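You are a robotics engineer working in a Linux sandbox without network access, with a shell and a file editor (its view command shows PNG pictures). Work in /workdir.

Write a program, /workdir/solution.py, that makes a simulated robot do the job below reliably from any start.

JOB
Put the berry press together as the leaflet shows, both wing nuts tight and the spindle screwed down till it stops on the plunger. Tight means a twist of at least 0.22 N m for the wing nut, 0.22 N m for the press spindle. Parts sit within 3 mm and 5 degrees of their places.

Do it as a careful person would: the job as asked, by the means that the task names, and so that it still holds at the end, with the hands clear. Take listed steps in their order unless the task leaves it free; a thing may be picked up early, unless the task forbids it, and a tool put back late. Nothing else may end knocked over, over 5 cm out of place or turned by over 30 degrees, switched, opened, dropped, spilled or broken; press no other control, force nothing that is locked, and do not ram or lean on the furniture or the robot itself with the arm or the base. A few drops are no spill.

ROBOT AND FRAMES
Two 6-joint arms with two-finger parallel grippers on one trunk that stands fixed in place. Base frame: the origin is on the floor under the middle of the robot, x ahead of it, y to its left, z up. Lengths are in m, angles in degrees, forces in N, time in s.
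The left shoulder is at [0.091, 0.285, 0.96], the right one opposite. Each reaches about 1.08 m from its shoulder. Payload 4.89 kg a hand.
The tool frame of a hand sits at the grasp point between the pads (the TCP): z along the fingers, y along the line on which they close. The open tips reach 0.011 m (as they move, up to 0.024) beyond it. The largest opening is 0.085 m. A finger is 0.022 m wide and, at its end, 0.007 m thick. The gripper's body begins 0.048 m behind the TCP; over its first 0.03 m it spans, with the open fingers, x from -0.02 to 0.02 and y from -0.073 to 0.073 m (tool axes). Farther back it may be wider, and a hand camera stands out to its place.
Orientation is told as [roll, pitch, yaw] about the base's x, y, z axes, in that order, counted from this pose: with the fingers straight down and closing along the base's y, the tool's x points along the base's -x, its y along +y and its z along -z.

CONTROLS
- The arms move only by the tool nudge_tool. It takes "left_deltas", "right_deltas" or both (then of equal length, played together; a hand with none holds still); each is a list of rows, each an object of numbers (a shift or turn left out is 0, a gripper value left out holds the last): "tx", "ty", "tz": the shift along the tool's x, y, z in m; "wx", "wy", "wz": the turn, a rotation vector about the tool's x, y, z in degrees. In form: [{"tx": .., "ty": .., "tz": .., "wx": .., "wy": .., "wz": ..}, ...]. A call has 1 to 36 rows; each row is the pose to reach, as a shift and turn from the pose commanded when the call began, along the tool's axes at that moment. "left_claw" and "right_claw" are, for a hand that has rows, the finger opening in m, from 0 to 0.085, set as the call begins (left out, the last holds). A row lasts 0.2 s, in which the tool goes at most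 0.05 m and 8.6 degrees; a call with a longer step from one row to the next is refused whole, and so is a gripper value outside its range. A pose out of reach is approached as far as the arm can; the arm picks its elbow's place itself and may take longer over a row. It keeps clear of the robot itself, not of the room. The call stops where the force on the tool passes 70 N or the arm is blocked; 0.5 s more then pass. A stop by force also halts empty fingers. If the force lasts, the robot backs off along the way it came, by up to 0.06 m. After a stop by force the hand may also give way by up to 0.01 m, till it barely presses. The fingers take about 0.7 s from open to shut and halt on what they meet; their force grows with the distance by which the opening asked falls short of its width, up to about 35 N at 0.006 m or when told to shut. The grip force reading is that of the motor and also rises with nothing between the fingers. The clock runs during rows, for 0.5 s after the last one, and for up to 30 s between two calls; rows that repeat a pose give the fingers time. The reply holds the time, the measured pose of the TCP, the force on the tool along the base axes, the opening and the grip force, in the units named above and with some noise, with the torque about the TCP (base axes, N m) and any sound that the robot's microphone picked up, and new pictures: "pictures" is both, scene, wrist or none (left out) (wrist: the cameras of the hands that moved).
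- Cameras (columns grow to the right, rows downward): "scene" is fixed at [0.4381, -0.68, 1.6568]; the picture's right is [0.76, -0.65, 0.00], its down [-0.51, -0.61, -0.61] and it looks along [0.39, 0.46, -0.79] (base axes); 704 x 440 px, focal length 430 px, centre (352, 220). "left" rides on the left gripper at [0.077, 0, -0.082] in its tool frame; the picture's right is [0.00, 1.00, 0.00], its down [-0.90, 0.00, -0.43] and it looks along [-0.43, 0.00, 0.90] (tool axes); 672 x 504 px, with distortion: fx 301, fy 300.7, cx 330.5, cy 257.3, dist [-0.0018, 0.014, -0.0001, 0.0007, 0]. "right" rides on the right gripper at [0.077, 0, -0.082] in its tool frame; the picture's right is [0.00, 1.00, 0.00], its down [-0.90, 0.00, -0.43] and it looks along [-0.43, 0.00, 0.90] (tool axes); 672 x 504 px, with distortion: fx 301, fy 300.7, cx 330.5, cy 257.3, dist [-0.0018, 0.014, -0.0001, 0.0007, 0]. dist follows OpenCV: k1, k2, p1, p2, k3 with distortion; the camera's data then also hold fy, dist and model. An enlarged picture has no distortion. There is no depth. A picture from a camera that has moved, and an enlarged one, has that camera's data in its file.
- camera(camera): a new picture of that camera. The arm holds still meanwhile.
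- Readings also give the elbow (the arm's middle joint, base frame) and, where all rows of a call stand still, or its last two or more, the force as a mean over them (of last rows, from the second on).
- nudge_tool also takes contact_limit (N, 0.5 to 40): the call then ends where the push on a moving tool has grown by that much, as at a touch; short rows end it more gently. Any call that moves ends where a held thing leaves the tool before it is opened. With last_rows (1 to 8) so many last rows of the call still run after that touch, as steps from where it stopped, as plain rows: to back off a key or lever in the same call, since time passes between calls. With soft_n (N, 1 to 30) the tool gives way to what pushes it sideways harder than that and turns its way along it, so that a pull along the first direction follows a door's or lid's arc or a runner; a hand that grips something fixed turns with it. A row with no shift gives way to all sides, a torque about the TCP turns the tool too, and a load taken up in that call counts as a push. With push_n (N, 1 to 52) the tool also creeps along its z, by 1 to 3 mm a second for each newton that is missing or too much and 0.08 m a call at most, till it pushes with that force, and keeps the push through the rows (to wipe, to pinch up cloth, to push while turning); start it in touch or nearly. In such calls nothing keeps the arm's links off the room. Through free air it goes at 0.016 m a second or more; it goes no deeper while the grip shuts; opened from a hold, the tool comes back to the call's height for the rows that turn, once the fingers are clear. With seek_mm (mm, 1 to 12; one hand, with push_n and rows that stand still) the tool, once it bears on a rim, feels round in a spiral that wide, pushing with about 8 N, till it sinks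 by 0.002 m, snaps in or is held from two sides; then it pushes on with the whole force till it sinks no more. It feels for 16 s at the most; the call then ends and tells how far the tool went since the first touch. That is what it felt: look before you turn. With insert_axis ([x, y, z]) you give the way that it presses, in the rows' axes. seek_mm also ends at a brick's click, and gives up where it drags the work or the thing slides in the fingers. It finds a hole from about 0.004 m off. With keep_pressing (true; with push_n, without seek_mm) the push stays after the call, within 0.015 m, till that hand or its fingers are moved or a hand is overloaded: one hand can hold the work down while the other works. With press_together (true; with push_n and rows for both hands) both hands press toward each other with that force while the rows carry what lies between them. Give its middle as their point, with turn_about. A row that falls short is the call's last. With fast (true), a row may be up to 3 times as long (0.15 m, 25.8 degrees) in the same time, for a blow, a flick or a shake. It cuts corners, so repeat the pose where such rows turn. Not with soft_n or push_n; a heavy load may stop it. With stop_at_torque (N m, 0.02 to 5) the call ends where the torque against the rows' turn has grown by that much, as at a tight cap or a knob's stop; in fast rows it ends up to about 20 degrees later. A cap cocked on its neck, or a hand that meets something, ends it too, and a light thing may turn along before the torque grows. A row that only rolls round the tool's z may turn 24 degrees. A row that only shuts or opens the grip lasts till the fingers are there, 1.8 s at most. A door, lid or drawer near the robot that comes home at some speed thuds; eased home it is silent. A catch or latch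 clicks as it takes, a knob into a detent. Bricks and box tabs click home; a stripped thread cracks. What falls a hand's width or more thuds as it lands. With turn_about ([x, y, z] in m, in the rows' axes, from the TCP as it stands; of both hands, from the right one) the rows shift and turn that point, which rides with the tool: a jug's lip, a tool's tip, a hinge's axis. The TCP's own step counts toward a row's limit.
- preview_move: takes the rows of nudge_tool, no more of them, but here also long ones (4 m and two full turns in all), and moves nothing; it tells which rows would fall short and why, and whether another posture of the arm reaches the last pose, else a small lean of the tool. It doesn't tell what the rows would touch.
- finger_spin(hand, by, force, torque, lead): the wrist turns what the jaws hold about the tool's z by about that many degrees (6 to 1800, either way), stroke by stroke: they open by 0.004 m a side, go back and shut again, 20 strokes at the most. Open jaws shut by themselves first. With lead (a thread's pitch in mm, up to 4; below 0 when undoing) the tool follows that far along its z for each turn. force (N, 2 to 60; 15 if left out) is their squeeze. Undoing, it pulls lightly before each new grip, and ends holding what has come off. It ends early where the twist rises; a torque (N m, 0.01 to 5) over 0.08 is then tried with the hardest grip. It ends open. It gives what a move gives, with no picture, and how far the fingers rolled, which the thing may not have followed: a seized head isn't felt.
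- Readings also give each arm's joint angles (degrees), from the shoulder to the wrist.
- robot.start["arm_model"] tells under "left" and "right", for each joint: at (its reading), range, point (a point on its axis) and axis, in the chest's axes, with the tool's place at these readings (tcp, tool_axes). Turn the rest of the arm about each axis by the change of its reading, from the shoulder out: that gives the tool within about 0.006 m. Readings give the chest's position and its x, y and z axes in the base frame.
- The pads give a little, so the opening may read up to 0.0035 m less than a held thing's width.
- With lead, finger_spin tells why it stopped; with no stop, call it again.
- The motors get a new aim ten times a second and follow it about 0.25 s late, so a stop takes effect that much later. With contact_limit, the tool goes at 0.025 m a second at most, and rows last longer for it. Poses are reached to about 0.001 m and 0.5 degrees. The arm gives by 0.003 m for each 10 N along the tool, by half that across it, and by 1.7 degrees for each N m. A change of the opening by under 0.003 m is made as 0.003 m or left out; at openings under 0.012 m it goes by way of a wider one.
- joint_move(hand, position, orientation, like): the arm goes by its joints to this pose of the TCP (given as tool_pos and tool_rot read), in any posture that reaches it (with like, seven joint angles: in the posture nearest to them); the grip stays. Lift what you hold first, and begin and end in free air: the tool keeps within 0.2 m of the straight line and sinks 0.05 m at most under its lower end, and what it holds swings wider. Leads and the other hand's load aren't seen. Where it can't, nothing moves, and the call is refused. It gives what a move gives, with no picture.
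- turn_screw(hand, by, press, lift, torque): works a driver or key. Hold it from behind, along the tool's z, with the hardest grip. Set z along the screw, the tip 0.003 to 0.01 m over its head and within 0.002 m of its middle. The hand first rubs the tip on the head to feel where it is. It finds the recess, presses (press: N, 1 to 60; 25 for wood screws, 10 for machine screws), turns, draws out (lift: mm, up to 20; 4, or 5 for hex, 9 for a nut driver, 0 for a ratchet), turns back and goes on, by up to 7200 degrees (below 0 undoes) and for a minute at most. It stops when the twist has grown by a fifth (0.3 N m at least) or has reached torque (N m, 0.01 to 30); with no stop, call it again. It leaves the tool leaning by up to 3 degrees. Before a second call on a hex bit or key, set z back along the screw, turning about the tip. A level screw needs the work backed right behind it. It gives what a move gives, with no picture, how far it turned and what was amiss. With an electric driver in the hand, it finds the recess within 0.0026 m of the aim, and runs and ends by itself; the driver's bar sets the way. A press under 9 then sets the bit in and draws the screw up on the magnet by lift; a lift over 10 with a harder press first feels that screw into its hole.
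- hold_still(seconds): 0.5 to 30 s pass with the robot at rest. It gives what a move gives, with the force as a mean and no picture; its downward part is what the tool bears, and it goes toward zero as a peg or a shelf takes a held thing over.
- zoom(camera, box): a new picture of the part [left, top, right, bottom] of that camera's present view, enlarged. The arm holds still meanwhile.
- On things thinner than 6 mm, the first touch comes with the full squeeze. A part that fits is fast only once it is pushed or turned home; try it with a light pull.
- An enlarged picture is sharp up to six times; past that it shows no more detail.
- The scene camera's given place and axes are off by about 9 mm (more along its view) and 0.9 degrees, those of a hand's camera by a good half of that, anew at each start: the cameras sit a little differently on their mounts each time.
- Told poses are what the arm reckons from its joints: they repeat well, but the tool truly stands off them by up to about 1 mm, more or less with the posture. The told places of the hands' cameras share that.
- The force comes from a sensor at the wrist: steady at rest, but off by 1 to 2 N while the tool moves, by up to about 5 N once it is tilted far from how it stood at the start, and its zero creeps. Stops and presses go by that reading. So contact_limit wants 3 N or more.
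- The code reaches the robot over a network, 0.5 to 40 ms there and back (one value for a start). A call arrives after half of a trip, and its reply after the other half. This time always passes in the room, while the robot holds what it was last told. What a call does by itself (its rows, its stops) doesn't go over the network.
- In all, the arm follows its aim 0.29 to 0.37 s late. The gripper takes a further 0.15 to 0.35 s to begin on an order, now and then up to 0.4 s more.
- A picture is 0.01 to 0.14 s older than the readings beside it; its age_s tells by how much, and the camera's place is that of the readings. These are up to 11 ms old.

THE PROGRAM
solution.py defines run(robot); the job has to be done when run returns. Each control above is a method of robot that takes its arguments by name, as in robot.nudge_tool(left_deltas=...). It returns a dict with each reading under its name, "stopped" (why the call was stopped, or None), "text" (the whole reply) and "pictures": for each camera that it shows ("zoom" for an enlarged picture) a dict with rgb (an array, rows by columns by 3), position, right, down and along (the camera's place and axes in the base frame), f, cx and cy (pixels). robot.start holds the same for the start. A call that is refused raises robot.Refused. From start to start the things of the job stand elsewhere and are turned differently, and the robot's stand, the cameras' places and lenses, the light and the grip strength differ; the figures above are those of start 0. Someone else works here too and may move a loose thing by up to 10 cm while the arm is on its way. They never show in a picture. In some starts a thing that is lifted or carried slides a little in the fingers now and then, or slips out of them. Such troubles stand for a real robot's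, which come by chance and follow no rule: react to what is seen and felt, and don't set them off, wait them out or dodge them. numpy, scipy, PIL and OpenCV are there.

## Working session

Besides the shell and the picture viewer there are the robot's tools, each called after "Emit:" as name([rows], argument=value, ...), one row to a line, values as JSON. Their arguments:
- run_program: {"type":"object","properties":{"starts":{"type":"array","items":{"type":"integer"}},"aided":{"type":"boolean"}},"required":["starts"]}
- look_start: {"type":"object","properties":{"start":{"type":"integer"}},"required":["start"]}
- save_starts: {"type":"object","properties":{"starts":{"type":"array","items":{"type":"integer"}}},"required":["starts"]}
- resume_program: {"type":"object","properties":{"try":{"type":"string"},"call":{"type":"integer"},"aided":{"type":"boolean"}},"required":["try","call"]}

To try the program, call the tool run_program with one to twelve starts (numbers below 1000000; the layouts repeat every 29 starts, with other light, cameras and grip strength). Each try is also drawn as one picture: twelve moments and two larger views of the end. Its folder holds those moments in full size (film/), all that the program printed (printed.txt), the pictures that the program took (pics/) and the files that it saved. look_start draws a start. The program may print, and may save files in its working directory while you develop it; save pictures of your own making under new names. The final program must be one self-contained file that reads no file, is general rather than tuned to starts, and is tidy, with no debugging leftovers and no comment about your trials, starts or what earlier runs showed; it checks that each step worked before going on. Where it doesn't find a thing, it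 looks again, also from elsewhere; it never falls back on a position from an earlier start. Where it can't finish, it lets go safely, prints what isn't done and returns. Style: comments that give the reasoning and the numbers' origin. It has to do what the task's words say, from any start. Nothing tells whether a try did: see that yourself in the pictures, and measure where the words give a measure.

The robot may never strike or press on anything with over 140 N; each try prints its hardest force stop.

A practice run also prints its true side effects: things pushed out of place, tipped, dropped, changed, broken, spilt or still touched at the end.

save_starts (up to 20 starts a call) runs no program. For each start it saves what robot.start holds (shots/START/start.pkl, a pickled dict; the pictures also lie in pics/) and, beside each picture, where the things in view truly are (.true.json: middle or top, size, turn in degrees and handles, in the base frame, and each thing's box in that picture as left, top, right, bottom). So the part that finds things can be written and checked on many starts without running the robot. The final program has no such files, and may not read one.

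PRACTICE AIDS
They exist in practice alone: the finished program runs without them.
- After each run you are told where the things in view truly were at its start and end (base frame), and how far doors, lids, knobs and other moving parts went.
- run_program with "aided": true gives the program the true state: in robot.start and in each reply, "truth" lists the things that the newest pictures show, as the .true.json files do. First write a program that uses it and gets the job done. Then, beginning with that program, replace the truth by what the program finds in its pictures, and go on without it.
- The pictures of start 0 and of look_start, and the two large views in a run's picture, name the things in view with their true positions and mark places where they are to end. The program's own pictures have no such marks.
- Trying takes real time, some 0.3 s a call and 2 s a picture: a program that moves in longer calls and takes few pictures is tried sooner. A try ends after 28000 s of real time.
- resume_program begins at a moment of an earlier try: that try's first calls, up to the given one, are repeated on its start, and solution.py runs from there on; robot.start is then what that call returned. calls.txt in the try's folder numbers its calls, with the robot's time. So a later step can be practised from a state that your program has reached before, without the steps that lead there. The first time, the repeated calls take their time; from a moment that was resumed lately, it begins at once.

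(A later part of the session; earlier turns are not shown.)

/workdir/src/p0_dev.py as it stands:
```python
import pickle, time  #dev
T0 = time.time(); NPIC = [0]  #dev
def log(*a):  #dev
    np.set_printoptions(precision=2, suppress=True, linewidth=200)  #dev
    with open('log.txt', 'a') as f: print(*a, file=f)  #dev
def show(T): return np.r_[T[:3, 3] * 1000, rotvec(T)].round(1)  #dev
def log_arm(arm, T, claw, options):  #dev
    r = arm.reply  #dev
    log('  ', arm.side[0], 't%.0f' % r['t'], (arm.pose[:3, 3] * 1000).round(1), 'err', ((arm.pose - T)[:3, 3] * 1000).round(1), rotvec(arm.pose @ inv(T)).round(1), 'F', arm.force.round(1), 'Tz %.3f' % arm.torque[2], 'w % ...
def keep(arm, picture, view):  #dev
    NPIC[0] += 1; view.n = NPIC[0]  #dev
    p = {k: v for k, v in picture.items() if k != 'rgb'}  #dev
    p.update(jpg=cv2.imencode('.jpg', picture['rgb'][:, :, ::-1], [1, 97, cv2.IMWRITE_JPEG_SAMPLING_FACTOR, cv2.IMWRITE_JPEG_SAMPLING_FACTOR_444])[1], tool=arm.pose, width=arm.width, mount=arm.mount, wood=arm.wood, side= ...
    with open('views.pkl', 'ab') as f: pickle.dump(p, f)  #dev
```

```bash
cd /workdir; cat src/p7_hand.py src/p8_job.py
```

```text
# ------------------------------------------------------------------------------------------------ handling

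class Grip:
    """A way to hold a part: the tool's pose in the part's frame.

    The point `at` (mm) comes to lie between the pads, `depth` mm behind their tips. At yaw 0 the fingers close
    along the frame's y; `tilt` swings them about that line. `spare` is the gap at each pad before it shuts.
    """

    def __init__(self, at, yaw, width, depth, tilt=0, aside=0, spare=5, frame=np.eye(4), cost=None, least=None):
        self.width, self.opening = width * MM, (width + 2 * spare) * MM
        self.least = (width - 4.5 if least is None else least) * MM      # the pads give by up to 3.5 mm
        self.pose = (frame @ pose(np.array(at) * MM) @ spin(yaw) @ DOWN @ pose(turn=tilt * Y)
                     @ pose([aside * MM, 0, depth * MM - tip_reach(self.width)]))
        self.cost = abs(tilt) / 5 if cost is None else cost


def backed(T, by=40 * MM):
    return T @ pose([0, 0, -by])


class Hands(Bench):
    """Finding, taking, carrying and setting down."""

    def refit(self, view, name, span, doubt, yaws=(0,), ignore=()):
        """Fits a known part to a picture near where it is believed to be; gives the pose and the fit's quality."""
        solids, T = self.things[name]
        others = self.others(name, 'table', *ignore)
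        edges_of = lambda v, S: visible_edges(v, solids, S, others)
        middle = carry(T, middle_of(solids))
        guesses = [pose(middle, yaw * UP) @ shifted(T, -middle) for yaw in yaws]
        rough = scan_edges([view], edges_of, guesses, square(span, 1.25 * MM))
        T, quality, _ = fit_edges([view], edges_of, rough, doubt, reach=1.5 * MM)
        log('refit', name, view.n, show(T), round(quality, 2))  #dev
        return T, quality

    def close_up(self, arm, solids, T, margin):
        return arm.look(carry(T, middle_of(solids)), radius_of(solids) + margin)

    def locate(self, arm, name, postures):
        """Measures a loose part afresh, as it may have been moved; `postures` gives the poses to try at a find."""
        solids, kind = self.things[name][0], name.rstrip(' 0123456789')
        for _ in range(3):
            for T in islice(self.viewpoints(arm, carry(self.at(name), middle_of(solids)), 0.16 + radius_of(solids)), 3):
                if not self.travel(arm, T, 0.085):
                    continue
                last = carry(self.at(name), middle_of(solids))
                rough = spot([arm.look()], kind, self.table, self.vacant(name) & (flat_distance(MAP, last) < 0.14))
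                if rough is None:
                    continue
                guesses = postures(rough)
                self.things[name] = (solids, guesses[0])
                if flat_distance(rough[:3, 3], last) > 50 * MM:
                    break
                view = self.close_up(arm, solids, guesses[0], 15 * MM)
                others = self.others(name, 'table')
                edges_of = lambda v, S: visible_edges(v, solids, S, others)
                T = scan_edges([view], edges_of, guesses, square(9 * MM, 1.5 * MM))
                T, quality, _ = fit_edges([view], edges_of, T, ROLLING if solids is NUT else FLAT)
                log('locate', name, view.n, show(rough), show(T), round(quality, 2))  #dev
                if quality > 0.4:
                    self.things[name] = (solids, T)
                    return
            else:
                rough = spot(self.survey(arm), kind, self.table, self.vacant(name))
                if rough is not None:
                    self.things[name] = (solids, postures(rough)[0])
        raise Trouble(f'the {kind} was not found')

    def vacant(self, name=None):
        """The map's cells on the table where no other known part is."""
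        places = [(pose(carry(T, middle_of(solids))), radius_of(solids, flat=True) / MM + 4)
                  for other, (solids, T) in self.things.items()
                  if other != name and solids in (PAN, HOOP, PLUNGER, SPINDLE, NUT)]
        return self.on_table(10 * MM) & away_from(*places)

    def ease(self, arm, T, grip, rise, ignore):
        """How much room (mm) the open hand has at a pose and on its way there; None if it can't work there."""
        poses = [T, backed(T, 20 * MM), backed(T)]
        if not all(arm.reaches(S) for S in poses + [shifted(T, rise * UP)]):
            return None
        if self.gap(arm, T, grip.opening, ignore=ignore) < 0.5 * MM:
            return None
        gap = min(self.gap(arm, S, grip.opening, ignore=(*ignore, 'table')) for S in poses)
        return None if gap < 1.5 * MM else min(gap / MM, 10) - abs(arm.posture(T)[1]) / 100

    def plan(self, arm, name, grips, goals, lift, drop, ignore=(), start=None):
        """The grip and the goal that leave the most room where the part is taken and where it is put, or None."""
        best, start = (-np.inf, None), self.at(name) if start is None else start
        for grip in sorted(grips, key=lambda g: g.cost):
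            if 20 - grip.cost < best[0]:
                break
            first = self.ease(arm, start @ grip.pose, grip, lift, (name,))
            for goal in goals if first is not None else ():
                second = self.ease(arm, goal @ grip.pose, grip, drop, (name, *ignore))
                if second is not None and first + second - grip.cost > best[0]:
                    best = (first + second - grip.cost, (grip, goal))
                if second is not None and second > 8.5:
                    break
        return best[1]

    def clear_spots(self, name, radius, arms):
        """A few places on the table with `radius` free round them, the handiest for the given arms first."""
        spots = MAP[::10, ::10][self.on_table(min(radius, 45 * MM))[::10, ::10]] + self.table * UP
        spots = sorted(spots, key=lambda p: max(flat_distance(p, arm.base) for arm in arms)
                       + flat_distance(p, self.at(name)[:3, 3]) / 4)
        chosen, others = [], self.others('table', name)
        for p in spots:
            if all(flat_distance(p, q) > 50 * MM for q in chosen) and len(chosen) < 8 and \
                    least_gap(p[None] + 5 * MM * UP, np.array([radius]), others) > 0:
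                chosen.append(p)
        return chosen

    def take(self, arm, name, grip, lift):
        """Grips a part and lifts it. Gives the tool's pose in the part's frame, or None if it wasn't there."""
        solids = self.things[name][0]
        if not self.travel(arm, backed(self.at(name) @ grip.pose), grip.opening):
            return None
        T, quality = self.refit(self.close_up(arm, solids, self.at(name), 6 * MM), name, 2.5 * MM, FLAT)
        if quality < 0.3:
            return None
        self.things[name] = (solids, T)
        pick = T @ grip.pose
        arm.move(backed(pick, 20 * MM))
        if not arm.move(pick, contact_limit=6) and np.linalg.norm((arm.pose - pick)[:3, 3]) > 2 * MM:
            arm.move(backed(pick))
            return None
        arm.claw(0)
        if not grip.least < arm.width < grip.width + 4 * MM:
            arm.claw(grip.opening)
            arm.move(backed(pick))
            return None
        held = inv(T) @ arm.pose
        del self.things[name]
        arm.move(shifted(arm.pose, lift * UP), shift=15 * MM)
        return held

    def in_hand(self, arm, solids, held, doubt):
        """Measures how a part sits in the fingers now. The pads leave it free to slide and swing between them."""
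        view = self.close_up(arm, solids, arm.pose @ inv(held), 8 * MM)

        def edges_of(v, tool):
            points, tangents = visible_edges(v, solids, tool @ inv(held))
            return carry(inv(held), points), tangents @ held[:3, :3]

        tool, quality, _ = fit_edges([view], edges_of, arm.pose, doubt, arm.pose[:3, :3], reach=1.5 * MM)
        log('in hand', view.n, show(inv(arm.pose) @ tool), round(quality, 2))  #dev
        return held @ inv(tool) @ arm.pose, quality

    def lower(self, arm, T, limit, beyond=1.5 * MM):
        """Goes down to a pose till something bears the tool; tells how far short of it that was."""
        arm.move(shifted(T, -beyond * UP), contact_limit=limit)
        return arm.pose[2, 3] - T[2, 3]

    def let_go(self, arm, opening):
        arm.claw(opening)
        arm.move(backed(arm.pose), shift=15 * MM)


FLAT = [2 * MM, 2 * MM, 0.3 * MM, 0, 0, 3]                  # the doubt about a part that rests on a known level
ROLLING = [2 * MM, 2 * MM, 0.5 * MM, 3, 3, 3]                # about one that may have rolled
IN_PADS = [1.5 * MM, 0.4 * MM, 1.5 * MM, 0.5, 2, 0.5]       # and about one in the fingers, in tool axes


def middle_of(solids):
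    return (np.min([s.low for s in solids], 0) + np.max([s.high for s in solids], 0)) / 2


def radius_of(solids, flat=False):
    corners = np.vstack([s.corners for s in solids]) - middle_of(solids)
    return np.linalg.norm(corners[:, :2] if flat else corners, axis=1).max()


# ------------------------------------------------------------------------------------------------ the job

def low_grip(frame, yaw, width, tilt, **more):
    """A grip on a small thing that lies on the table, at the origin of `frame`, with the pads 1 mm over the table.

    A tilted pad reaches down with one corner only, so that corner goes beside the thing's middle.
    """
    lean = np.radians(abs(tilt))
    aside = np.sign(tilt) * min(8.0, abs(tilt) / 2.5)
    return Grip((0, 0, 1 + (11 - abs(aside)) * np.sin(lean) + 2 * np.cos(lean)), yaw, width, 2, tilt, aside, frame=frame, **more)


def table_frame(T):
    """For a nut on its side, perhaps rolled onto a wing: a level frame on the table under its base, y along its axis."""
    return pose(T[:3, 3] - NUT_RADIUS * MM * UP, (bearing(T[:3, 2]) - 90) * UP)


def nut_shifts(T):
    """Grips on each pair of opposite sides of a lying nut's outline. They only serve to move it about."""
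    sides = ((0, WING_TIP, 90, NUT_SPAN), (0.5, 15.5, 66, 40.3), (-3, 14, 41, 36.3), (0, 11.7, 0, 23.5))
    return [low_grip(inv(T) @ table_frame(T) @ pose([side * x * MM, y * MM, 0]), flip + side * yaw, width, tilt, spare=4, least=10)
            for x, y, yaw, width in sides for side in ((1, -1) if 0 < yaw < 90 else (1,)) for flip in (0, 180)
            for tilt in (0, 15, -15, 30, -30, 45, -45, 55, -55)]


def nut_raises(T):
    """Grips across the wing tips, leaning toward the nut's top, so that they still serve when it stands."""
    return [low_grip(inv(T) @ table_frame(T) @ pose([0, WING_TIP * MM, 0]), 90 * side, NUT_SPAN, side * tilt, cost=abs(tilt - 25) / 5)
            for side in (1, -1) for tilt in (15, 25, 35, 45)]


NUT_GRIPS = [Grip((0, 0, WING_TIP), yaw, NUT_SPAN, 12) for yaw in (90, -90)]


def upright(rough):
    return [rough @ spin(a) for a in (0, -2, 2)]


def nut_postures(rough):
    """A nut lies on its barrel with the wings level or with one of them on the table (17.5 degrees), or it stands."""
    lying = [rough @ spin(yaw) @ pose([0, 12 * MM, NUT_RADIUS * MM], 90 * X) @ spin(roll)
             for yaw in range(0, 360, 12) for roll in (0, 17.5, -17.5)]
    return lying + [rough @ spin(yaw) for yaw in range(0, 180, 10)]


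class Job(Hands):
    """The leaflet's steps."""

    def look_round(self):
        """Finds the table and all parts, and calibrates both hand cameras."""
        left, right = self.left, self.right
        self.park(left)
        views = self.survey(right)
        self.set_wood(right, views, right.base[2] - 0.2)
        # Only at the table's true height do all pictures put the thin hoop in one place and at its size.
        tone, (height,), *shape, _, _ = LOOKS['hoop']
        self.table = max(right.base[2] - np.arange(0.14, 0.32, 0.01),
                         key=lambda z: best_match(plan_view(views, tone, z + height * MM), *shape)[0])
        self.things['pan'] = (PAN, self.must(spot(views, 'pan', self.table), 'pan'))
        self.things['pan'] = ([rod(118, 0, POST_TOP)], self.at('pan'))
        T, close = self.calibrate(right, ring_edges_alone, self.at('pan'), RING_TOP * MM, 70 * MM, range(0, 30, 3), True)
        self.table = T[2, 3]
        for view in views:
            view.remount(right.mount)
        self.things['pan'] = (PAN, self.orient_pan(T, views + close))
        self.park(right)
        more = self.survey(left)
        self.set_wood(left, more, self.table)
        self.chart_table(views + more)
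        allowed = self.on_table(10 * MM)
        for name in ('rack 0', 'rack 1'):
            T = self.must(spot(more, 'rack', self.table, allowed), 'stave rack')
            self.things[name] = (FULL_RACK, T)
            allowed = allowed & (abs(carry(inv(T), MAP)[..., 1]) > 60 * MM)
        front = min(('rack 0', 'rack 1'), key=lambda name: self.at(name)[0, 3])
        for name in (front, 'rack 1' if front == 'rack 0' else 'rack 0'):
            others = self.others(name, 'table')
            edges_of = lambda v, S: visible_edges(v, FULL_RACK, S, others)
            if name == front:
                T, close = self.calibrate(left, edges_of, self.at(name), 60 * MM, 110 * MM, (-2, -1, 0, 1, 2), False)
                for view in more:
                    view.remount(left.mount)
                left.level = self.table - T[2, 3]
            else:
                T = scan_edges(more, edges_of, [shifted(self.at(name), -left.level * UP) @ spin(a) for a in (-2, -1, 0, 1, 2)], square(15 * MM, 1.5 * MM))
                T, quality, _ = fit_edges(more + close, edges_of, T, FLAT)
                log('rack', show(T), quality)  #dev
            self.things[name] = (FULL_RACK, shifted(T, (self.table - T[2, 3]) * UP))
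        self.slots = []
        for name in ('rack 0', 'rack 1'):
            self.things[name] = (RACK, self.at(name))
            self.slots += [self.at(name) @ slot(k) for k in range(6)]
        for k, T in enumerate(self.slots):
            self.things[f'stave {k}'] = (STAVE, T)
        for name, solids in (('hoop', HOOP), ('plunger', PLUNGER), ('crossbar', BAR), ('spindle', SPINDLE)):
            self.things[name] = (solids, self.must(spot(views, name, self.table, self.vacant()), name))
        self.things['block'] = (SPINDLE_BLOCK, self.at('spindle'))
        self.things['spindle'] = (SPINDLE, shifted(self.at('spindle'), SPINDLE_FOOT * MM * UP) @ spin(90))
        for name in ('wing nut 0', 'wing nut 1'):
            T = spot(more, 'wing nut', self.table, self.vacant())
            if T is not None:
                self.things[name] = (NUT, nut_postures(T)[0])
        for name, (solids, T) in self.things.items(): log(name, show(T), (solids[0].low * 1000).round(), (solids[0].high * 1000).round())  #dev
        self.park(left)

    def raise_plan(self, name, start=None):
        """Which arm can stand a lying nut up, and how, at a place from which the right hand can take it."""
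        for arm in (self.right, self.left):
            goals = [pose(p, yaw * UP) for p in self.clear_spots(name, 45 * MM, (arm, self.right))
                     if self.right.reaches(shifted(DOWN, p + 80 * MM * UP)) for yaw in range(0, 360, 30)]
            plan = self.plan(arm, name, nut_raises(self.at(name) if start is None else start), goals, 20 * MM, 15 * MM, start=start)
            if plan:
                return arm, *plan
        return None

    def shift_plan(self, name, grips, handy):
        """Which arm can move a part on the table to a place and turn for which `handy` holds, and how."""
        solids, T = self.things[name]
        about = shifted(T, -carry(T, middle_of(solids)) * [1, 1, 0] - self.table * UP)
        for arm in (self.right, self.left):
            usable = [g for g in grips if self.ease(arm, T @ g.pose, g, 20 * MM, (name,)) is not None]
            spots = self.clear_spots(name, radius_of(solids, flat=True) + 25 * MM, (arm, self.right)) if usable else []
            for p, yaw in product(spots, range(0, 360, 30)):
                plan = self.plan(arm, name, usable, [pose(p, yaw * UP) @ about], 20 * MM, 15 * MM)
                if plan and handy(plan[1]):
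                    return arm, *plan
        return None

    @staticmethod
    def must(T, name):
        if T is None:
            raise Trouble(f'the {name} was not found')
        return T

    @staticmethod
    def set_wood(arm, views, table):
        arm.wood = wood_colour(views, table)
        for view in views:
            view.wood = arm.wood

    @staticmethod
    def orient_pan(T, views):
        """The ring looks the same every 30 degrees; the posts and the spout tell which way the pan faces."""
        def shows(S, tone, points):
            total = 0.0
            for view in views:
                at = view.pixels(carry(S, np.array(points) * MM))[None]
                total += (sample(view.tone(tone), at) * sample(clear_of_hand(view), at) * view.inside(at)).sum()
            return total

        posts = [(side * POST_X, 0, z) for side in (1, -1) for z in range(SHOULDER, POST_TOP, 3)]
        T = max((T @ spin(30 * k) for k in range(6)), key=lambda S: shows(S, 'metal', posts))
        return max((T, T @ spin(180)), key=lambda S: shows(S, 'red', [(0, -r, 40) for r in range(128, 146, 3)]))


def ring_edges_alone(view, T):
    return ring_edges(view, T, posts=[])
```

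```bash
cd /workdir; cat dev/x1.py dev/x2.py dev/build.py dev/t.py dev/sv.py dev/sim.py dev/lay.py
```

```text
def run(robot):
    j = Job(robot); j.look_round(); R = j.right
    log('time', time.time() - T0)
    pan = j.at('pan')
    # staves within reach
    order = [0, 6, 1, 2, 3, 4, 5, 7, 8, 9, 10, 11]
    for n, k in enumerate(order[:4]):
        grips = [Grip((0, 0, 86), a, 22, 10) for a in (0, 180)] if n < 2 else [Grip((0, 0, 86), a, 12, 10, spare=4) for a in (90, -90)]
        for name in sorted([s for s in j.things if s.startswith('stave')], key=lambda s: flat_distance(j.at(s)[:3, 3], R.base)):
            p = j.plan(R, name, grips, [pan @ socket(k) @ spin(a) for a in (0, 180)], 30 * MM, 30 * MM)
            if p: break
        grip, goal = p; log('STAVE', name, k)
        held = j.take(R, name, grip, 30 * MM)
        held, q = j.in_hand(R, STAVE, held, IN_PADS)
        T = shifted(goal, 28 * MM * UP) @ held
        j.travel(R, T, load=carry(inv(held), skin(STAVE))); R.settle(T)
        held, q = j.in_hand(R, STAVE, held, IN_PADS)
        R.settle(shifted(goal, 28 * MM * UP) @ held)
        log('short', j.lower(R, goal @ held, 10))
        j.let_go(R, grip.opening); j.things[f'set {k}'] = (STAVE, goal)
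    def put(name, solids, grips, goals, drop, doubt, ignore=()):
        j.locate(R, name, upright)
        grip, goal = j.plan(R, name, grips, goals, 20 * MM, drop, ignore)
        held = j.take(R, name, grip, 20 * MM)
        held, q = j.in_hand(R, solids, held, doubt)
        T = shifted(goal, drop * UP) @ held
        j.travel(R, T, load=carry(inv(held), skin(solids))); R.settle(T)
        held, q = j.in_hand(R, solids, held, doubt)
        R.settle(shifted(goal, drop * UP) @ held)
        log('short', j.lower(R, goal @ held, 10))
        j.let_go(R, grip.opening); j.things[name] = (solids, goal)
    put('plunger', PLUNGER, [Grip((0, 0, 104), a, 39.8, 10) for a in range(0, 360, 30)], [pan @ pose([0, 0, .04], a * UP) for a in range(0, 360, 30)], .11, IN_PADS)
    put('crossbar', BAR, [Grip((0, 0, 8), a, 30, 5) for a in (0, 180)], [pan @ pose([0, 0, .18], a * UP) for a in (0, 180)], .038, IN_PADS)
    j.park(R)
    pickle.dump({k: v[1] for k, v in j.things.items()}, open('things.pkl', 'wb'))
def roll_rows(arm, axis_pt, by, dz=0, step=20):
    T = arm.pose; n = int(np.ceil(abs(by) / step))
    return [pose(axis_pt + dz * k / n * UP, by * k / n * UP) @ shifted(T, -axis_pt) for k in range(1, n + 1)]
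def raw(arm, rows, claw=None, **o):
    call = {f'{arm.side}_deltas': [dict(zip(ROW_KEYS, map(float, r))) for r in rows]}
    if claw is not None: call[f'{arm.side}_claw'] = claw
    arm.read(arm.robot.nudge_tool(**call, **o)); log_arm(arm, arm.pose, claw, str(o) + ' roll %.0f' % arm.posture(arm.pose)[1])
def run(robot):
    j = Job(robot); j.look_round(); R, L = j.right, j.left
    pan = j.at('pan')
    def put(name, solids, grips, goals, drop, doubt, ignore=(), arm=R, lift=20 * MM, limit=10, release=True):
        grip, goal = j.plan(arm, name, grips, goals, lift, drop, ignore)
        log('PLAN', name, show(grip.pose), show(goal))
        held = j.take(arm, name, grip, lift)
        held, q = j.in_hand(arm, solids, held, doubt)
        T = shifted(goal, drop * UP) @ held
        j.travel(arm, T, load=carry(inv(held), skin(solids))); arm.settle(T)
        held, q = j.in_hand(arm, solids, held, doubt)
        arm.settle(shifted(goal, drop * UP) @ held)
        log('short', j.lower(arm, goal @ held, limit))
        if release: j.let_go(arm, grip.opening); j.things[name] = (solids, goal)
        return held, goal
    j.locate(R, 'plunger', upright)
    put('plunger', PLUNGER, [Grip((0, 0, 104), a, 39.8, 10) for a in range(0, 360, 30)], [pan @ pose([0, 0, .04], a * UP) for a in range(0, 360, 30)], .11, IN_PADS)
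    j.locate(R, 'crossbar', upright)
    put('crossbar', BAR, [Grip((0, 0, 8), a, 30, 5) for a in (0, 180)], [pan @ pose([0, 0, .18], a * UP) for a in (0, 180)], .038, IN_PADS)
    j.park(R)
    name = min((n for n in j.things if n.startswith('wing')), key=lambda n: -j.at(n)[1, 3])
    for n in [n for n in j.things if n.startswith('wing') and n != name]: del j.things[n]
    j.locate(L, name, nut_postures)
    if not j.raise_plan(name):
        arm, grip, goal = j.shift_plan(name, nut_shifts(j.at(name)), lambda g: j.raise_plan(name, g))
        if arm is R: j.park(L)
        put(name, NUT, [grip], [goal], .015, IN_PADS, arm=arm, limit=5)
        j.locate(arm, name, nut_postures)
    arm, grip, goal = j.raise_plan(name)
    j.park(L if arm is R else R)
    put(name, NUT, [grip], [goal], .015, IN_PADS, arm=arm, limit=5)
    j.park(L)
    held, goal = put(name, NUT, [Grip((0, 0, WING_TIP), a, NUT_SPAN, 12) for a in (90, -90)], [pan @ pose([.097, 0, .207]) @ spin(a) for a in range(0, 360, 30) if any(100 < R.posture(pan @ pose([.097, 0, .207]) @ spin(a + 90) @ DOWN)[1] < 160 for _ in [0])], .012, IN_PADS, limit=3, release=False)
    R.look(goal[:3, 3], .04)
    pickle.dump({k: v[1] for k, v in j.things.items()}, open('things.pkl', 'wb'))
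    log('roll', R.posture(R.pose), 'goal tcp', show(goal @ held))
import sys,glob,re
fs=sorted(glob.glob('/workdir/src/p[1-9]*.py'))
extra=[a for a in sys.argv[1:] if a.endswith('.py')]
if 'final' in sys.argv:
    s=''.join(l for f in fs for l in open(f) if not l.rstrip().endswith('#dev'))
else:
    s=open(fs[0]).read()+open('/workdir/src/p0_dev.py').read()+''.join(open(f).read() for f in fs[1:]+extra)
open('/workdir/solution.py','w').write(s.rstrip()+'\n'); compile(s,'solution.py','exec'); print(s.count('\n'),'lines')
import sys,pickle,time,glob
exec(''.join(open(f).read() for f in sorted(glob.glob('/workdir/src/p[0-9]*.py'))))
sys.path.insert(0,'/workdir/dev')
np.set_printoptions(precision=2,suppress=True,linewidth=170)
from ef import hs,vs
def toolpose(st,h): return pose(st[h+'_tool_pos'],Rotation.from_euler('xyz',st[h+'_tool_rot'],degrees=True).as_matrix())@DOWN
def loadv(f,mount=np.zeros(6)):
    p=pickle.load(open(f,'rb')); h=p['cam']; st=p['state']
    return View(p,(gripper(round(st[h+'_width']*1000)),toolpose(st,h)),mount)
def draw(v,P,col=(0,255,0),sc=1,im=None):
    if im is None: im=cv2.resize(v.rgb[:,:,::-1],None,fx=sc,fy=sc,interpolation=cv2.INTER_CUBIC)
    for u in (v.pixels(P)+.5)*sc-.5:
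        if 0<=u[0]<im.shape[1]-1 and 0<=u[1]<im.shape[0]-1: im[int(round(u[1])),int(round(u[0]))]=col; im[int(round(u[1])),int(round(u[0]))+1]=col
    return im
def show(T): return np.r_[T[:3,3]*1000,rotvec(T)]
def views(run):
    out=[None]
    with open(glob.glob(f'/workdir/runs/{run}*/views.pkl')[0],'rb') as f:
        while True:
            try: out.append(pickle.load(f))
            except EOFError: return out
def mk(p,mount=None,wood=None):
    p=dict(p); p['rgb']=cv2.imdecode(p['jpg'],1)[:,:,::-1].copy()
    return View(p,(gripper(round(max(p['width'],0)*1000)),p['tool']),p['mount'] if mount is None else mount,p['wood'] if wood is None else wood)
def tune(name,groups,build,p,doubt,steps=(1,.5,.25,.12)):
    """groups: list of [views, pose, others]"""
    def ev(p,groups):
        S=build(*p); sc=[]; out=[]
        for V,g,others in groups:
            e=lambda v,T:visible_edges(v,S,T,others)
            T,q,_=fit_edges(V,e,g,doubt,reach=1*MM); out.append((T,q))
            for v in V:
                P,D=e(v,T); P=carry(T,P); f,n,c=seek_edges(v,P,D@T[:3,:3].T,3,False); sc.append((np.exp(-(((v.pixels(P)-f)*n).sum(1)/1.2)**2)*c).mean())
        return np.mean(sc),out
    p=np.array(p,float); best,o=ev(p,groups)
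    for st in steps:
      for rep in range(2):
        for i in range(len(p)):
            for d in(st,-st):
                while True:
                    r=p.copy(); r[i]+=d; s,oo=ev(r,groups)
                    if s>best+1e-3: best,p,o=s,r,oo
                    else: break
    print(name,p,round(best,2)); [print('   ',show(T),round(q,2)) for T,q in o]; return build(*p),o
# sv.py run cols scale n n n
exec(open('/workdir/dev/t.py').read())
P=views(sys.argv[1]); cols=int(sys.argv[2]); sc=float(sys.argv[3]); ims=[]
for n in sys.argv[4:]:
    im=cv2.resize(cv2.imdecode(P[int(n)]['jpg'],1),None,fx=sc,fy=sc,interpolation=cv2.INTER_AREA); cv2.putText(im,n,(4,16),0,.6,(0,255,255),2); ims.append(im)
cv2.imwrite('/workdir/v/a.png',vs([hs(ims[i:i+cols]) for i in range(0,len(ims),cols)]))
exec(open('/workdir/dev/t.py').read())
from lay import lay
def log(*a): pass
def world(s):
    class Rb: start=pickle.load(open(f'/workdir/shots/{s}/start.pkl','rb'))
    j=Job(Rb); j.table=.74; T=lay(s); g=lambda n:[t for t in T if n in t['name']][0]
    st=np.array([t['centre'] for t in T if 'stave' in t['name']]); x0,y0=st[:,0].min(),st[:,1].max(); j.x0,j.y0=x0,y0
    j.top=(MAP[...,0]>x0-.106)&(MAP[...,1]<y0+.255)&(MAP[...,1]>y0-1.05)
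    j.things['table']=([block((x0*1e3-106,1300),(y0*1e3-1050,y0*1e3+255),(-60,0))],pose([0,0,.74]))
    j.things['leaflet']=([block((x0*1e3+290,1300),(y0*1e3-590,y0*1e3-160),(0,260))],pose([0,0,.74]))
    p=g('pan'); j.things['pan']=(PAN,pose([*p['centre'][:2],.74],p['yaw']*UP)@pose([0,.0145,0]))
    j.slots=[]
    for i in(0,1):
        j.things[f'rack {i}']=(RACK,pose([x0+.12*i,y0-.095,.74],90*UP)); j.slots+=[j.at(f'rack {i}')@slot(k) for k in range(6)]
    for n,S in(('hoop',HOOP),('plunger',PLUNGER),('crossbar',BAR)): p=g(n); j.things[n]=(S,pose([*p['centre'][:2],.74],p['yaw']*UP))
    j.things['block']=(SPINDLE_BLOCK,pose([x0+.23,y0-.7,.74])); j.things['spindle']=(SPINDLE,pose([x0+.23,y0-.7,.749],90*UP))
    return j
import json,glob,numpy as np
def lay(s):
    T={}
    for f in glob.glob(f'shots/{s}/pics/*.true.json'):
        for t in json.load(open(f))['things']: T[(t['name'],tuple(t['centre']))]=t
    return list(T.values())
if __name__=='__main__':
  for s in range(29):
    T=lay(s); o=f'{s:2d}'
    st=np.array([t['centre'] for t in T if 'stave' in t['name']]); o+=' rack %.2f %.2f'%(st[:,0].min(),st[:,1].max())
    for n in('pan','hoop','plunger','crossbar','nut'):
        for t in T:
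            if n in t['name']:
                c=np.array(t['centre'][:2]); a=np.radians(t['yaw'])
                if n=='pan': c=c+.0145*np.array([-np.sin(a),np.cos(a)])
                o+=' | %s %.2f %.2f %4d'%(n[:3],*c,t['yaw'])+(' d%.2f'%np.hypot(c[0]-.06,c[1]+.42) if n in('pan','crossbar') else '')
    print(o)
```

```bash
cd /workdir; python dev/build.py dev/x2.py; python dev/lay.py
```

```text
1236 lines
 0 rack 0.75 0.30 | pan 0.81 -0.09 -111 d0.83 | hoo 0.77 -0.33  -89 | plu 0.77 -0.57 -154 | cro 0.91 -0.48  100 d0.85
 1 rack 0.70 0.25 | pan 0.86 -0.16  -84 d0.84 | hoo 0.73 -0.40  -85 | plu 0.66 -0.55  -54 | cro 0.88 -0.61   32 d0.84
 2 rack 0.70 0.20 | pan 0.84 -0.20  -90 d0.81 | hoo 0.68 -0.43 -127 | plu 0.74 -0.59  172 | cro 0.85 -0.58   85 d0.81
 3 rack 0.70 0.20 | pan 0.78 -0.17  -74 d0.76 | hoo 0.72 -0.45  -74 | plu 0.70 -0.62 -144 | cro 0.86 -0.55  -88 d0.81
 4 rack 0.70 0.30 | pan 0.73 -0.10   -8 d0.75 | hoo 0.68 -0.37 -110 | plu 0.72 -0.59    3 | cro 0.84 -0.46  -78 d0.79
 5 rack 0.75 0.15 | pan 0.84 -0.28   95 d0.79 | hoo 0.73 -0.49    0 | plu 0.72 -0.65 -105 | cro 0.87 -0.63   74 d0.84
 6 rack 0.75 0.20 | pan 0.85 -0.19 -177 d0.82 | hoo 0.80 -0.45   22 | plu 0.74 -0.69   27 | cro 0.93 -0.64 -143 d0.89
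 7 rack 0.75 0.20 | pan 0.88 -0.16  -15 d0.86 | hoo 0.73 -0.46   91 | plu 0.76 -0.74  -76 | cro 0.87 -0.62  102 d0.84
 8 rack 0.70 0.25 | pan 0.84 -0.15  -90 d0.82 | hoo 0.69 -0.39 -100 | plu 0.72 -0.55   56 | cro 0.85 -0.44  -92 d0.79
 9 rack 0.70 0.30 | pan 0.84 -0.10  -90 d0.84 | hoo 0.73 -0.42  140 | plu 0.79 -0.62 -117 | cro 0.86 -0.39  -86 d0.80
10 rack 0.70 0.20 | pan 0.79 -0.16   19 d0.78 | hoo 0.72 -0.44  -87 | plu 0.73 -0.62   -4 | cro 0.85 -0.48 -100 d0.79
11 rack 0.75 0.25 | pan 0.91 -0.13  -90 d0.90 | hoo 0.88 -0.36   -3 | plu 0.72 -0.44  -75 | cro 0.80 -0.62  118 d0.77
12 rack 0.75 0.10 | pan 0.89 -0.30  -90 d0.84 | hoo 0.81 -0.54 -173 | plu 0.76 -0.71  152 | cro 0.92 -0.77  -57 d0.93
13 rack 0.70 0.30 | pan 0.81 -0.05    6 d0.84 | hoo 0.73 -0.34 -102 | plu 0.73 -0.55 -153 | cro 0.87 -0.47   94 d0.81
14 rack 0.70 0.20 | pan 0.84 -0.20  -90 d0.81 | hoo 0.68 -0.47    3 | plu 0.68 -0.68  154 | cro 0.82 -0.48 -104 d0.76
15 rack 0.70 0.25 | pan 0.84 -0.11   18 d0.84 | hoo 0.71 -0.38  -89 | plu 0.73 -0.54   77 | cro 0.83 -0.44  -90 d0.77
16 rack 0.75 0.30 | pan 0.89 -0.10  -90 d0.89 | hoo 0.78 -0.39  -73 | plu 0.78 -0.63 -135 | cro 0.92 -0.43  -84 d0.86
17 rack 0.70 0.10 | pan 0.86 -0.26   -9 d0.82 | hoo 0.70 -0.53  -97 | plu 0.72 -0.67    2 | cro 0.86 -0.65  -77 d0.83
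18 rack 0.70 0.20 | pan 0.80 -0.21 -178 d0.77 | hoo 0.72 -0.44  -83 | plu 0.73 -0.61  -32 | cro 0.85 -0.55 -102 d0.81
19 rack 0.70 0.20 | pan 0.83 -0.17  107 d0.81 | hoo 0.72 -0.47  -72 | plu 0.76 -0.66  -27 | cro 0.87 -0.54  -88 d0.82
20 rack 0.75 0.10 | pan 0.79 -0.28   70 d0.74 | hoo 0.74 -0.55  -97 | plu 0.76 -0.80  -34 | cro 0.90 -0.63 -103 d0.87
21 rack 0.75 0.20 | pan 0.82 -0.17  -19 d0.81 | hoo 0.77 -0.47  -90 | plu 0.72 -0.65 -136 | cro 0.90 -0.51  -82 d0.84
22 rack 0.70 0.20 | pan 0.73 -0.17  107 d0.72 | hoo 0.71 -0.42  -97 | plu 0.72 -0.66   34 | cro 0.84 -0.52 -101 d0.78
23 rack 0.70 0.30 | pan 0.84 -0.10  -90 d0.84 | hoo 0.81 -0.31   89 | plu 0.77 -0.59 -105 | cro 0.75 -0.44  -13 d0.69
24 rack 0.70 0.10 | pan 0.81 -0.27   18 d0.76 | hoo 0.72 -0.56   78 | plu 0.73 -0.73  164 | cro 0.85 -0.68  -91 d0.83
25 rack 0.75 0.25 | pan 0.89 -0.15  -90 d0.87 | hoo 0.74 -0.37  -88 | plu 0.74 -0.55  -16 | cro 0.89 -0.49  -93 d0.83
26 rack 0.75 0.15 | pan 0.81 -0.21   15 d0.78 | hoo 0.86 -0.49 -100 | plu 0.89 -0.67  -98 | cro 1.05 -0.64  -96 d1.01
27 rack 0.70 0.20 | pan 0.84 -0.20  -90 d0.81 | hoo 0.70 -0.45   86 | plu 0.73 -0.59 -109 | cro 0.84 -0.67  -87 d0.82
28 rack 0.70 0.25 | pan 0.76 -0.15   89 d0.75 | hoo 0.69 -0.41  104 | plu 0.72 -0.59  113 | cro 0.86 -0.46  -95 d0.80
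```

Emit:
run_program(starts=[22])

```text
start 22: the program ran to its end; ended at 284 s after 154 calls; force stops 0; side effects: press nut is still touched; picture: runs/013_start22/film.png
truly, at the start (base frame, m): press pan middle [0.748, -0.17, 0.846], turned 107.0 degrees; oak stave middle [0.7, 0.2, 0.798], turned -90.0 degrees; oak stave middle [0.7, 0.162, 0.798], turned -90.0 degrees; oak stave middle [0.7, 0.124, 0.798], turned -90.0 degrees; oak stave middle [0.7, 0.086, 0.798], turned -90.0 degrees; oak stave middle [0.7, 0.048, 0.798], turned -90.0 degrees; oak stave middle [0.7, 0.01, 0.798], turned -90.0 degrees; oak stave middle [0.82, 0.2, 0.798], turned -90.0 degrees; oak stave middle [0.82, 0.162, 0.798], turned -90.0 degrees; oak stave middle [0.82, 0.124, 0.798], turned -90.0 degrees; oak stave middle [0.82, 0.086, 0.798], turned -90.0 degrees; oak stave middle [0.82, 0.048, 0.798], turned -90.0 degrees; oak stave middle [0.82, 0.01, 0.798], turned -90.0 degrees; wooden plunger middle [0.723, -0.658, 0.798], turned 34.0 degrees; top hoop middle [0.706, -0.424, 0.747], turned -97.0 degrees; crossbar middle [0.838, -0.523, 0.753], turned -101.0 degrees
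truly, at the end (base frame, m): press pan middle [0.748, -0.17, 0.846], turned 107.0 degrees; oak stave middle [0.7, 0.2, 0.798], turned -90.0 degrees; oak stave middle [0.7, 0.162, 0.798], turned -90.0 degrees; oak stave middle [0.7, 0.124, 0.798], turned -90.0 degrees; oak stave middle [0.7, 0.086, 0.798], turned -90.0 degrees; oak stave middle [0.7, 0.048, 0.798], turned -90.0 degrees; oak stave middle [0.7, 0.01, 0.798], turned -90.0 degrees; oak stave middle [0.82, 0.2, 0.798], turned -90.0 degrees; oak stave middle [0.82, 0.162, 0.798], turned -90.0 degrees; oak stave middle [0.82, 0.124, 0.798], turned -90.0 degrees; oak stave middle [0.82, 0.086, 0.798], turned -90.0 degrees; oak stave middle [0.82, 0.048, 0.798], turned -90.0 degrees; oak stave middle [0.82, 0.01, 0.798], turned -90.0 degrees; wooden plunger middle [0.735, -0.174, 0.838], turned 142.0 degrees; top hoop middle [0.706, -0.424, 0.747], turned -97.0 degrees; crossbar middle [0.734, -0.174, 0.933], turned -73.0 degrees
```

```bash
cd /workdir; grep -n "" runs/013_start22/log.txt | tail -75 | cut -c1-210; tail -5 runs/013_start22/calls.txt
```

```text
99:   r t155 [ 838.9 -523.5  765.6] err [0.4 0.4 0.7] [ 0.2  0.1 -0.1] F [ 0.  -0.2  0.6] Tz -0.010 w 40.0  {'contact_limit': 6}  
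100:   r t157 [ 838.7 -523.5  765.6] err [0. 0. 0.] [0. 0. 0.] F [-0.2 -0.5  0.4] Tz 0.000 w 29.9 c0 claw  
101:   r t158 [ 838.5 -523.8  784.8] err [-0.2 -0.3 -0.8] [ 0. -0. -0.] F [ 0.   0.2 -4.6] Tz -0.020 w 29.9    
102:in hand 35 [ 0.1  0.2  0.8 -0.3 -0.5 -0.1] 0.86
103:   r t165 [ 733.2 -175.1  986.7] err [-0.2 -0.5  1.8] [0.3 0.3 0.2] F [ 0.  -0.2 -3.9] Tz -0.010 w 29.9    
104:   r t166 [ 733.5 -175.1  984.7] err [ 0.1 -0.5 -0.2] [-0.  -0.   0.2] F [-0.1 -0.1 -3.6] Tz -0.010 w 29.9    
105:   r t167 [ 733.6 -175.1  984.2] err [ 0.2 -0.5 -0.7] [-0.  -0.  -0.3] F [-0.2 -0.3 -3.9] Tz 0.000 w 29.9    
106:   r t168 [ 733.1 -174.3  985.4] err [-0.3  0.3  0.5] [-0.  -0.  -0.3] F [ 0.   0.  -4.2] Tz -0.020 w 29.9    
107:in hand 36 [-0.2 -0.1  0.4  0.3  1.1 -0. ] 0.78
108:   r t169 [ 733.6 -174.1  985.7] err [0.1 0.3 0.4] [ 0.  -0.   0.2] F [-0.3 -0.2 -4.2] Tz -0.040 w 29.9    
109:   r t170 [ 733.6 -174.1  985.3] err [0.1 0.3 0. ] [ 0.  -0.1  0.2] F [ 0.  -0.3 -4. ] Tz -0.030 w 29.9    
110:   r t171 [ 733.1 -174.6  985. ] err [-0.4 -0.2 -0.3] [ 0.  -0.  -0.3] F [-0.1 -0.4 -3.7] Tz -0.020 w 29.9    
111:   r t174 [ 734.  -174.8  946. ] err [ 0.5 -0.4  0.2] [ 0.1  0.  -0.3] F [-0.1  0.1 -3.4] Tz -0.010 w 29.9  {'contact_limit': 10}  
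112:short -0.00128319315197023
113:   r t175 [ 734.  -174.8  946. ] err [0. 0. 0.] [0. 0. 0.] F [-0.1  0.2  0.3] Tz -0.030 w 39.5 c40 claw  
114:   r t177 [ 733.4 -174.3  986. ] err [-0.3  0.2  0. ] [ 0. -0. -0.] F [-0.2  0.2 -0.3] Tz -0.030 w 39.5    
115:   r t183 [ 418.4 -618.5  941.7] err [-1.6  1.5  1.8] [-0.1  0.1 -0.2] F [ 0.1  0.  -0.1] Tz 0.000 w 39.5    
116:   l t189 [928.3 165.6 937.8] err [-0.9 -0.2  1.4] [-0.  -0.  -0.2] F [-0.1  0.8  0.1] Tz -0.030 w 85.3 c85   
117:locate wing nut 1 38 [984.  128.  739.3   0.    0.    0. ] [984.7 141.9 748.5  93.2 -11.3   9.4] 0.68
118:PLAN wing nut 1 [   3.2   17.    11.6   35.6   60.2 -105.3] [640.2 311.7 748.5  93.2 -11.3   9.4]
119:   l t201 [ 957.6  153.2 1029.8] err [ 0.1 -0.3  0.1] [-0.2 -0.2  0.2] F [0.5 1.4 1.4] Tz -0.070 w 48.4 c48   
120:   l t204 [975.8 148.3 799.9] err [-0.1  0.7  0.2] [ 0.4 -0.  -0. ] F [0.1 1.1 2.1] Tz -0.020 w 48.4 c48   
121:refit wing nut 1 39 [983.7 141.5 748.6  93.3 -10.5  10.1] 0.42
122:   l t205 [978.5 138.1 782. ] err [-0.5  0.2 -0.4] [-0.3  0.2 -0.1] F [0.5 1.7 2.2] Tz -0.060 w 48.4    
123:   l t206 [983.7 129.3 765. ] err [ 0.6  0.5 -0.1] [ 0.  -0.3 -0.1] F [0.6 1.4 2. ] Tz -0.100 w 48.4  {'contact_limit': 6}  
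124:   l t208 [983.7 129.4 765.2] err [0. 0. 0.] [0. 0. 0.] F [0.7 1.4 2.1] Tz -0.090 w 40.3 c0 claw  
125:   l t210 [984.  129.5 785.7] err [0.3 0.1 0.5] [ 0. -0. -0.] F [0.5 1.2 1. ] Tz -0.090 w 40.3    
126:in hand 40 [ 0.8  0.9 -0.9 -0.1 -2.4  0.5] 0.41
127:   l t217 [638.7 297.6 780.9] err [-0.7 -0.6  1.1] [-0.1  0.1  0.1] F [0.1 1.2 1.7] Tz -0.020 w 40.3    
128:   l t218 [639.6 298.3 779.8] err [ 0.2  0.1 -0. ] [-0.1  0.1  0.1] F [0.2 1.4 1.1] Tz -0.040 w 40.3    
129:in hand 41 [ 0.4  0.3 -1.  -0.1 -1.2 -0.1] 0.55
130:   l t219 [639.7 297.4 779. ] err [ 0.2 -0.  -0. ] [0.4 0.1 0.2] F [0.3 1.4 1.7] Tz -0.040 w 40.3    
131:   l t220 [639.7 297.3 778.7] err [ 0.2 -0.1 -0.3] [ 0.1 -0.3 -0.3] F [0.5 1.2 1.7] Tz -0.050 w 40.3    
132:   l t221 [638.9 296.8 779.2] err [-0.6 -0.6  0.2] [-0.3  0.1  0.2] F [0.2 1.5 1.8] Tz -0.040 w 40.3    
133:   l t223 [639.7 297.6 765. ] err [0.2 0.2 2.5] [0.4 0.1 0.2] F [0.3 1.  2.3] Tz -0.020 w 40.3  {'contact_limit': 5} stopped in row 2 (left hand): the force on the tool changed by as much as was asked; the 
134:short 0.0009623930081124055
135:   l t225 [639.7 297.6 765. ] err [0. 0. 0.] [0. 0. 0.] F [0.2 1.1 1.9] Tz -0.030 w 49.1 c48 claw  
136:   l t226 [631.9 313.9 800.6] err [-0.7  0.1 -0.3] [ 0. -0. -0.] F [1.  0.7 1.6] Tz -0.080 w 49.1    
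137:   l t229 [686.1 290.4 846.4] err [ 0.5 -0.3  0. ] [-0.2  0.2 -0.2] F [-1.   0.7 -0.2] Tz -0.020 w 85.3 c85   
138:locate wing nut 1 43 [642.  298.  739.3   0.    0.    0. ] [642.8 312.1 748.6  87.9  13.4 -13.6] 0.69
139:   r t232 [ 419.5 -620.1  939.9] err [-0.5 -0.1  0. ] [-0.1  0.1 -0.2] F [-0.5 -0.3  0.1] Tz 0.000 w 39.5    
140:PLAN wing nut 1 [ -4.6  14.6  21.7  78.  106.  -39.4] [640.  280.  739.3   0.    0.   30. ]
141:   l t237 [643.2 267.9 797.2] err [ 0.3  0.1 -0. ] [ 0.1 -0.2  0.3] F [-1.1 -1.6 -1.6] Tz -0.080 w 54.1 c54   
142:refit wing nut 1 44 [642.9 312.4 748.7  87.8  13.8 -13.2] 0.54
143:   l t238 [643.1 279.6 781. ] err [-0.2  0.   0.1] [-0.2  0.2 -0.2] F [-0.8 -1.2 -2. ] Tz -0.020 w 54.1    
144:   l t239 [643.5 291.1 764.3] err [ 0.3  0.1 -0.3] [ 0.1 -0.2 -0.1] F [-1.4 -1.9 -2.2] Tz -0.070 w 54.1  {'contact_limit': 6}  
145:   l t241 [643.6 291.  764.5] err [0. 0. 0.] [0. 0. 0.] F [-1.3 -1.9 -2. ] Tz -0.080 w 43.2 c0 claw  
146:   l t243 [643.6 291.  784.5] err [0. 0. 0.] [-0.  0. -0.] F [-1.1 -1.8 -3.1] Tz -0.070 w 43.2    
147:in hand 45 [ 0.2  0.  -0.5  0.1  0.6  0.3] 0.71
148:   l t248 [629.5 290.2 776.3] err [ 0.1 -0.1  0.3] [ 0.  -0.1 -0. ] F [0.7 1.3 2.5] Tz -0.130 w 43.2    
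149:in hand 46 [ 0.4 -0.   0.2  0.2  0.2  0.2] 0.71
150:   l t249 [629.5 290.2 776. ] err [-0.  -0.1 -0.4] [ 0.2  0.  -0.2] F [0.6 1.3 2.5] Tz -0.130 w 43.2    
151:   l t250 [629.3 290.2 776.7] err [-0.2 -0.1  0.3] [0.2 0.  0.3] F [1.1 1.5 2.1] Tz -0.210 w 43.2    
152:   l t251 [629.4 290.3 776.5] err [-0.1  0.   0.1] [-0.5  0.1  0.2] F [1.  1.7 1.8] Tz -0.210 w 43.2    
153:   l t253 [629.5 290.1 761.5] err [-0.  -0.2  1.6] [ 0.1 -0.1 -0.2] F [1.2 1.2 3.3] Tz -0.140 w 43.2  {'contact_limit': 5} stopped in row 2 (left hand): the force on the tool changed by as much as was asked
154:short 0.00014711163805292138
155:   l t255 [629.5 290.1 761.6] err [0. 0. 0.] [0. 0. 0.] F [1.  1.4 2.8] Tz -0.150 w 54.3 c54 claw  
156:   l t256 [605.6 311.8 784.1] err [ 0.2 -0.1 -0.8] [ 0. -0. -0.] F [0.7 1.  2. ] Tz -0.130 w 54.3    
157:   l t260 [420.1 620.3 941. ] err [0.1 0.3 1.1] [-0.1  0.  -0.1] F [-0.6 -0.2  0.1] Tz 0.000 w 54.3    
158:PLAN wing nut 1 [ -0.    0.   26.2 127.3 127.3  -0. ] [704.7 -82.4 946.3   0.    0.   47.4]
159:   r t267 [639.7 280.  804.1] err [-0.3  0.  -1.4] [-0.3  0.1  0.2] F [-0.2 -0.5  0.2] Tz -0.010 w 53.6 c54   
160:refit wing nut 1 47 [640.2 279.5 739.3   0.    0.   31.6] 0.62
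161:   r t268 [640.4 279.6 785.5] err [0.2 0.1 0.1] [ 0.4  0.  -0.4] F [-0.2 -0.2  0.2] Tz 0.000 w 53.6    
162:   r t270 [640.7 279.4 766.3] err [ 0.5 -0.1  0.9] [-0.2 -0.   0.1] F [ 0.  -0.4  0.3] Tz 0.000 w 53.6  {'contact_limit': 6}  
163:   r t272 [640.8 279.5 766.4] err [0. 0. 0.] [0. 0. 0.] F [-0.8 -0.4  3.3] Tz 0.000 w 43.7 c0 claw  
164:   r t273 [640.6 279.3 785.9] err [-0.2 -0.2 -0.5] [-0.1  0.1 -0. ] F [ 0.1  0.  -0.1] Tz -0.020 w 43.7    
165:in hand 48 [-0.3  0.2  0.7  0.1  0.6 -0.2] 0.74
166:   r t279 [704.9 -82.4 985.9] err [-0.  -0.3 -0.3] [-0.1 -0.1  0.2] F [-0.1 -0.4 -0.2] Tz -0.010 w 43.7    
167:in hand 49 [-0.5  0.4  0.7 -0.1  0.6 -0.1] 0.65
168:   r t280 [704.1 -81.3 986.9] err [-0.2  0.8 -0. ] [ 0.  -0.  -0.2] F [ 0.3 -0.6 -0.4] Tz -0.010 w 43.7    
169:   r t281 [704.8 -81.9 986.7] err [ 0.5  0.2 -0.2] [ 0.  -0.  -0.2] F [-0.2 -0.3 -0.2] Tz 0.000 w 43.7    
170:   r t282 [704.  -82.8 987.6] err [-0.3 -0.7  0.7] [ 0.  -0.   0.3] F [0.1 0.1 0. ] Tz -0.020 w 43.7    
171:   r t284 [704.2 -82.1 977.2] err [-0.1 -0.   3.8] [ 0.1 -0.1 -0.1] F [ 0.6 -0.1 -0.5] Tz -0.030 w 43.7  {'contact_limit': 3} stopped in row 2 (right hand): the force on the tool changed by as much as was a
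172:short 0.0022879263903987646
173:roll (np.float64(0.6641832270457064), np.float64(-60.33188691708242)) goal tcp [704.3 -82.1 974.9  65.2 166.3  -0.7]
150 280.4 s nudge_tool
151 281.4 s nudge_tool
152 282.5 s nudge_tool
153 283.9 s nudge_tool
154 283.9 s zoom
```

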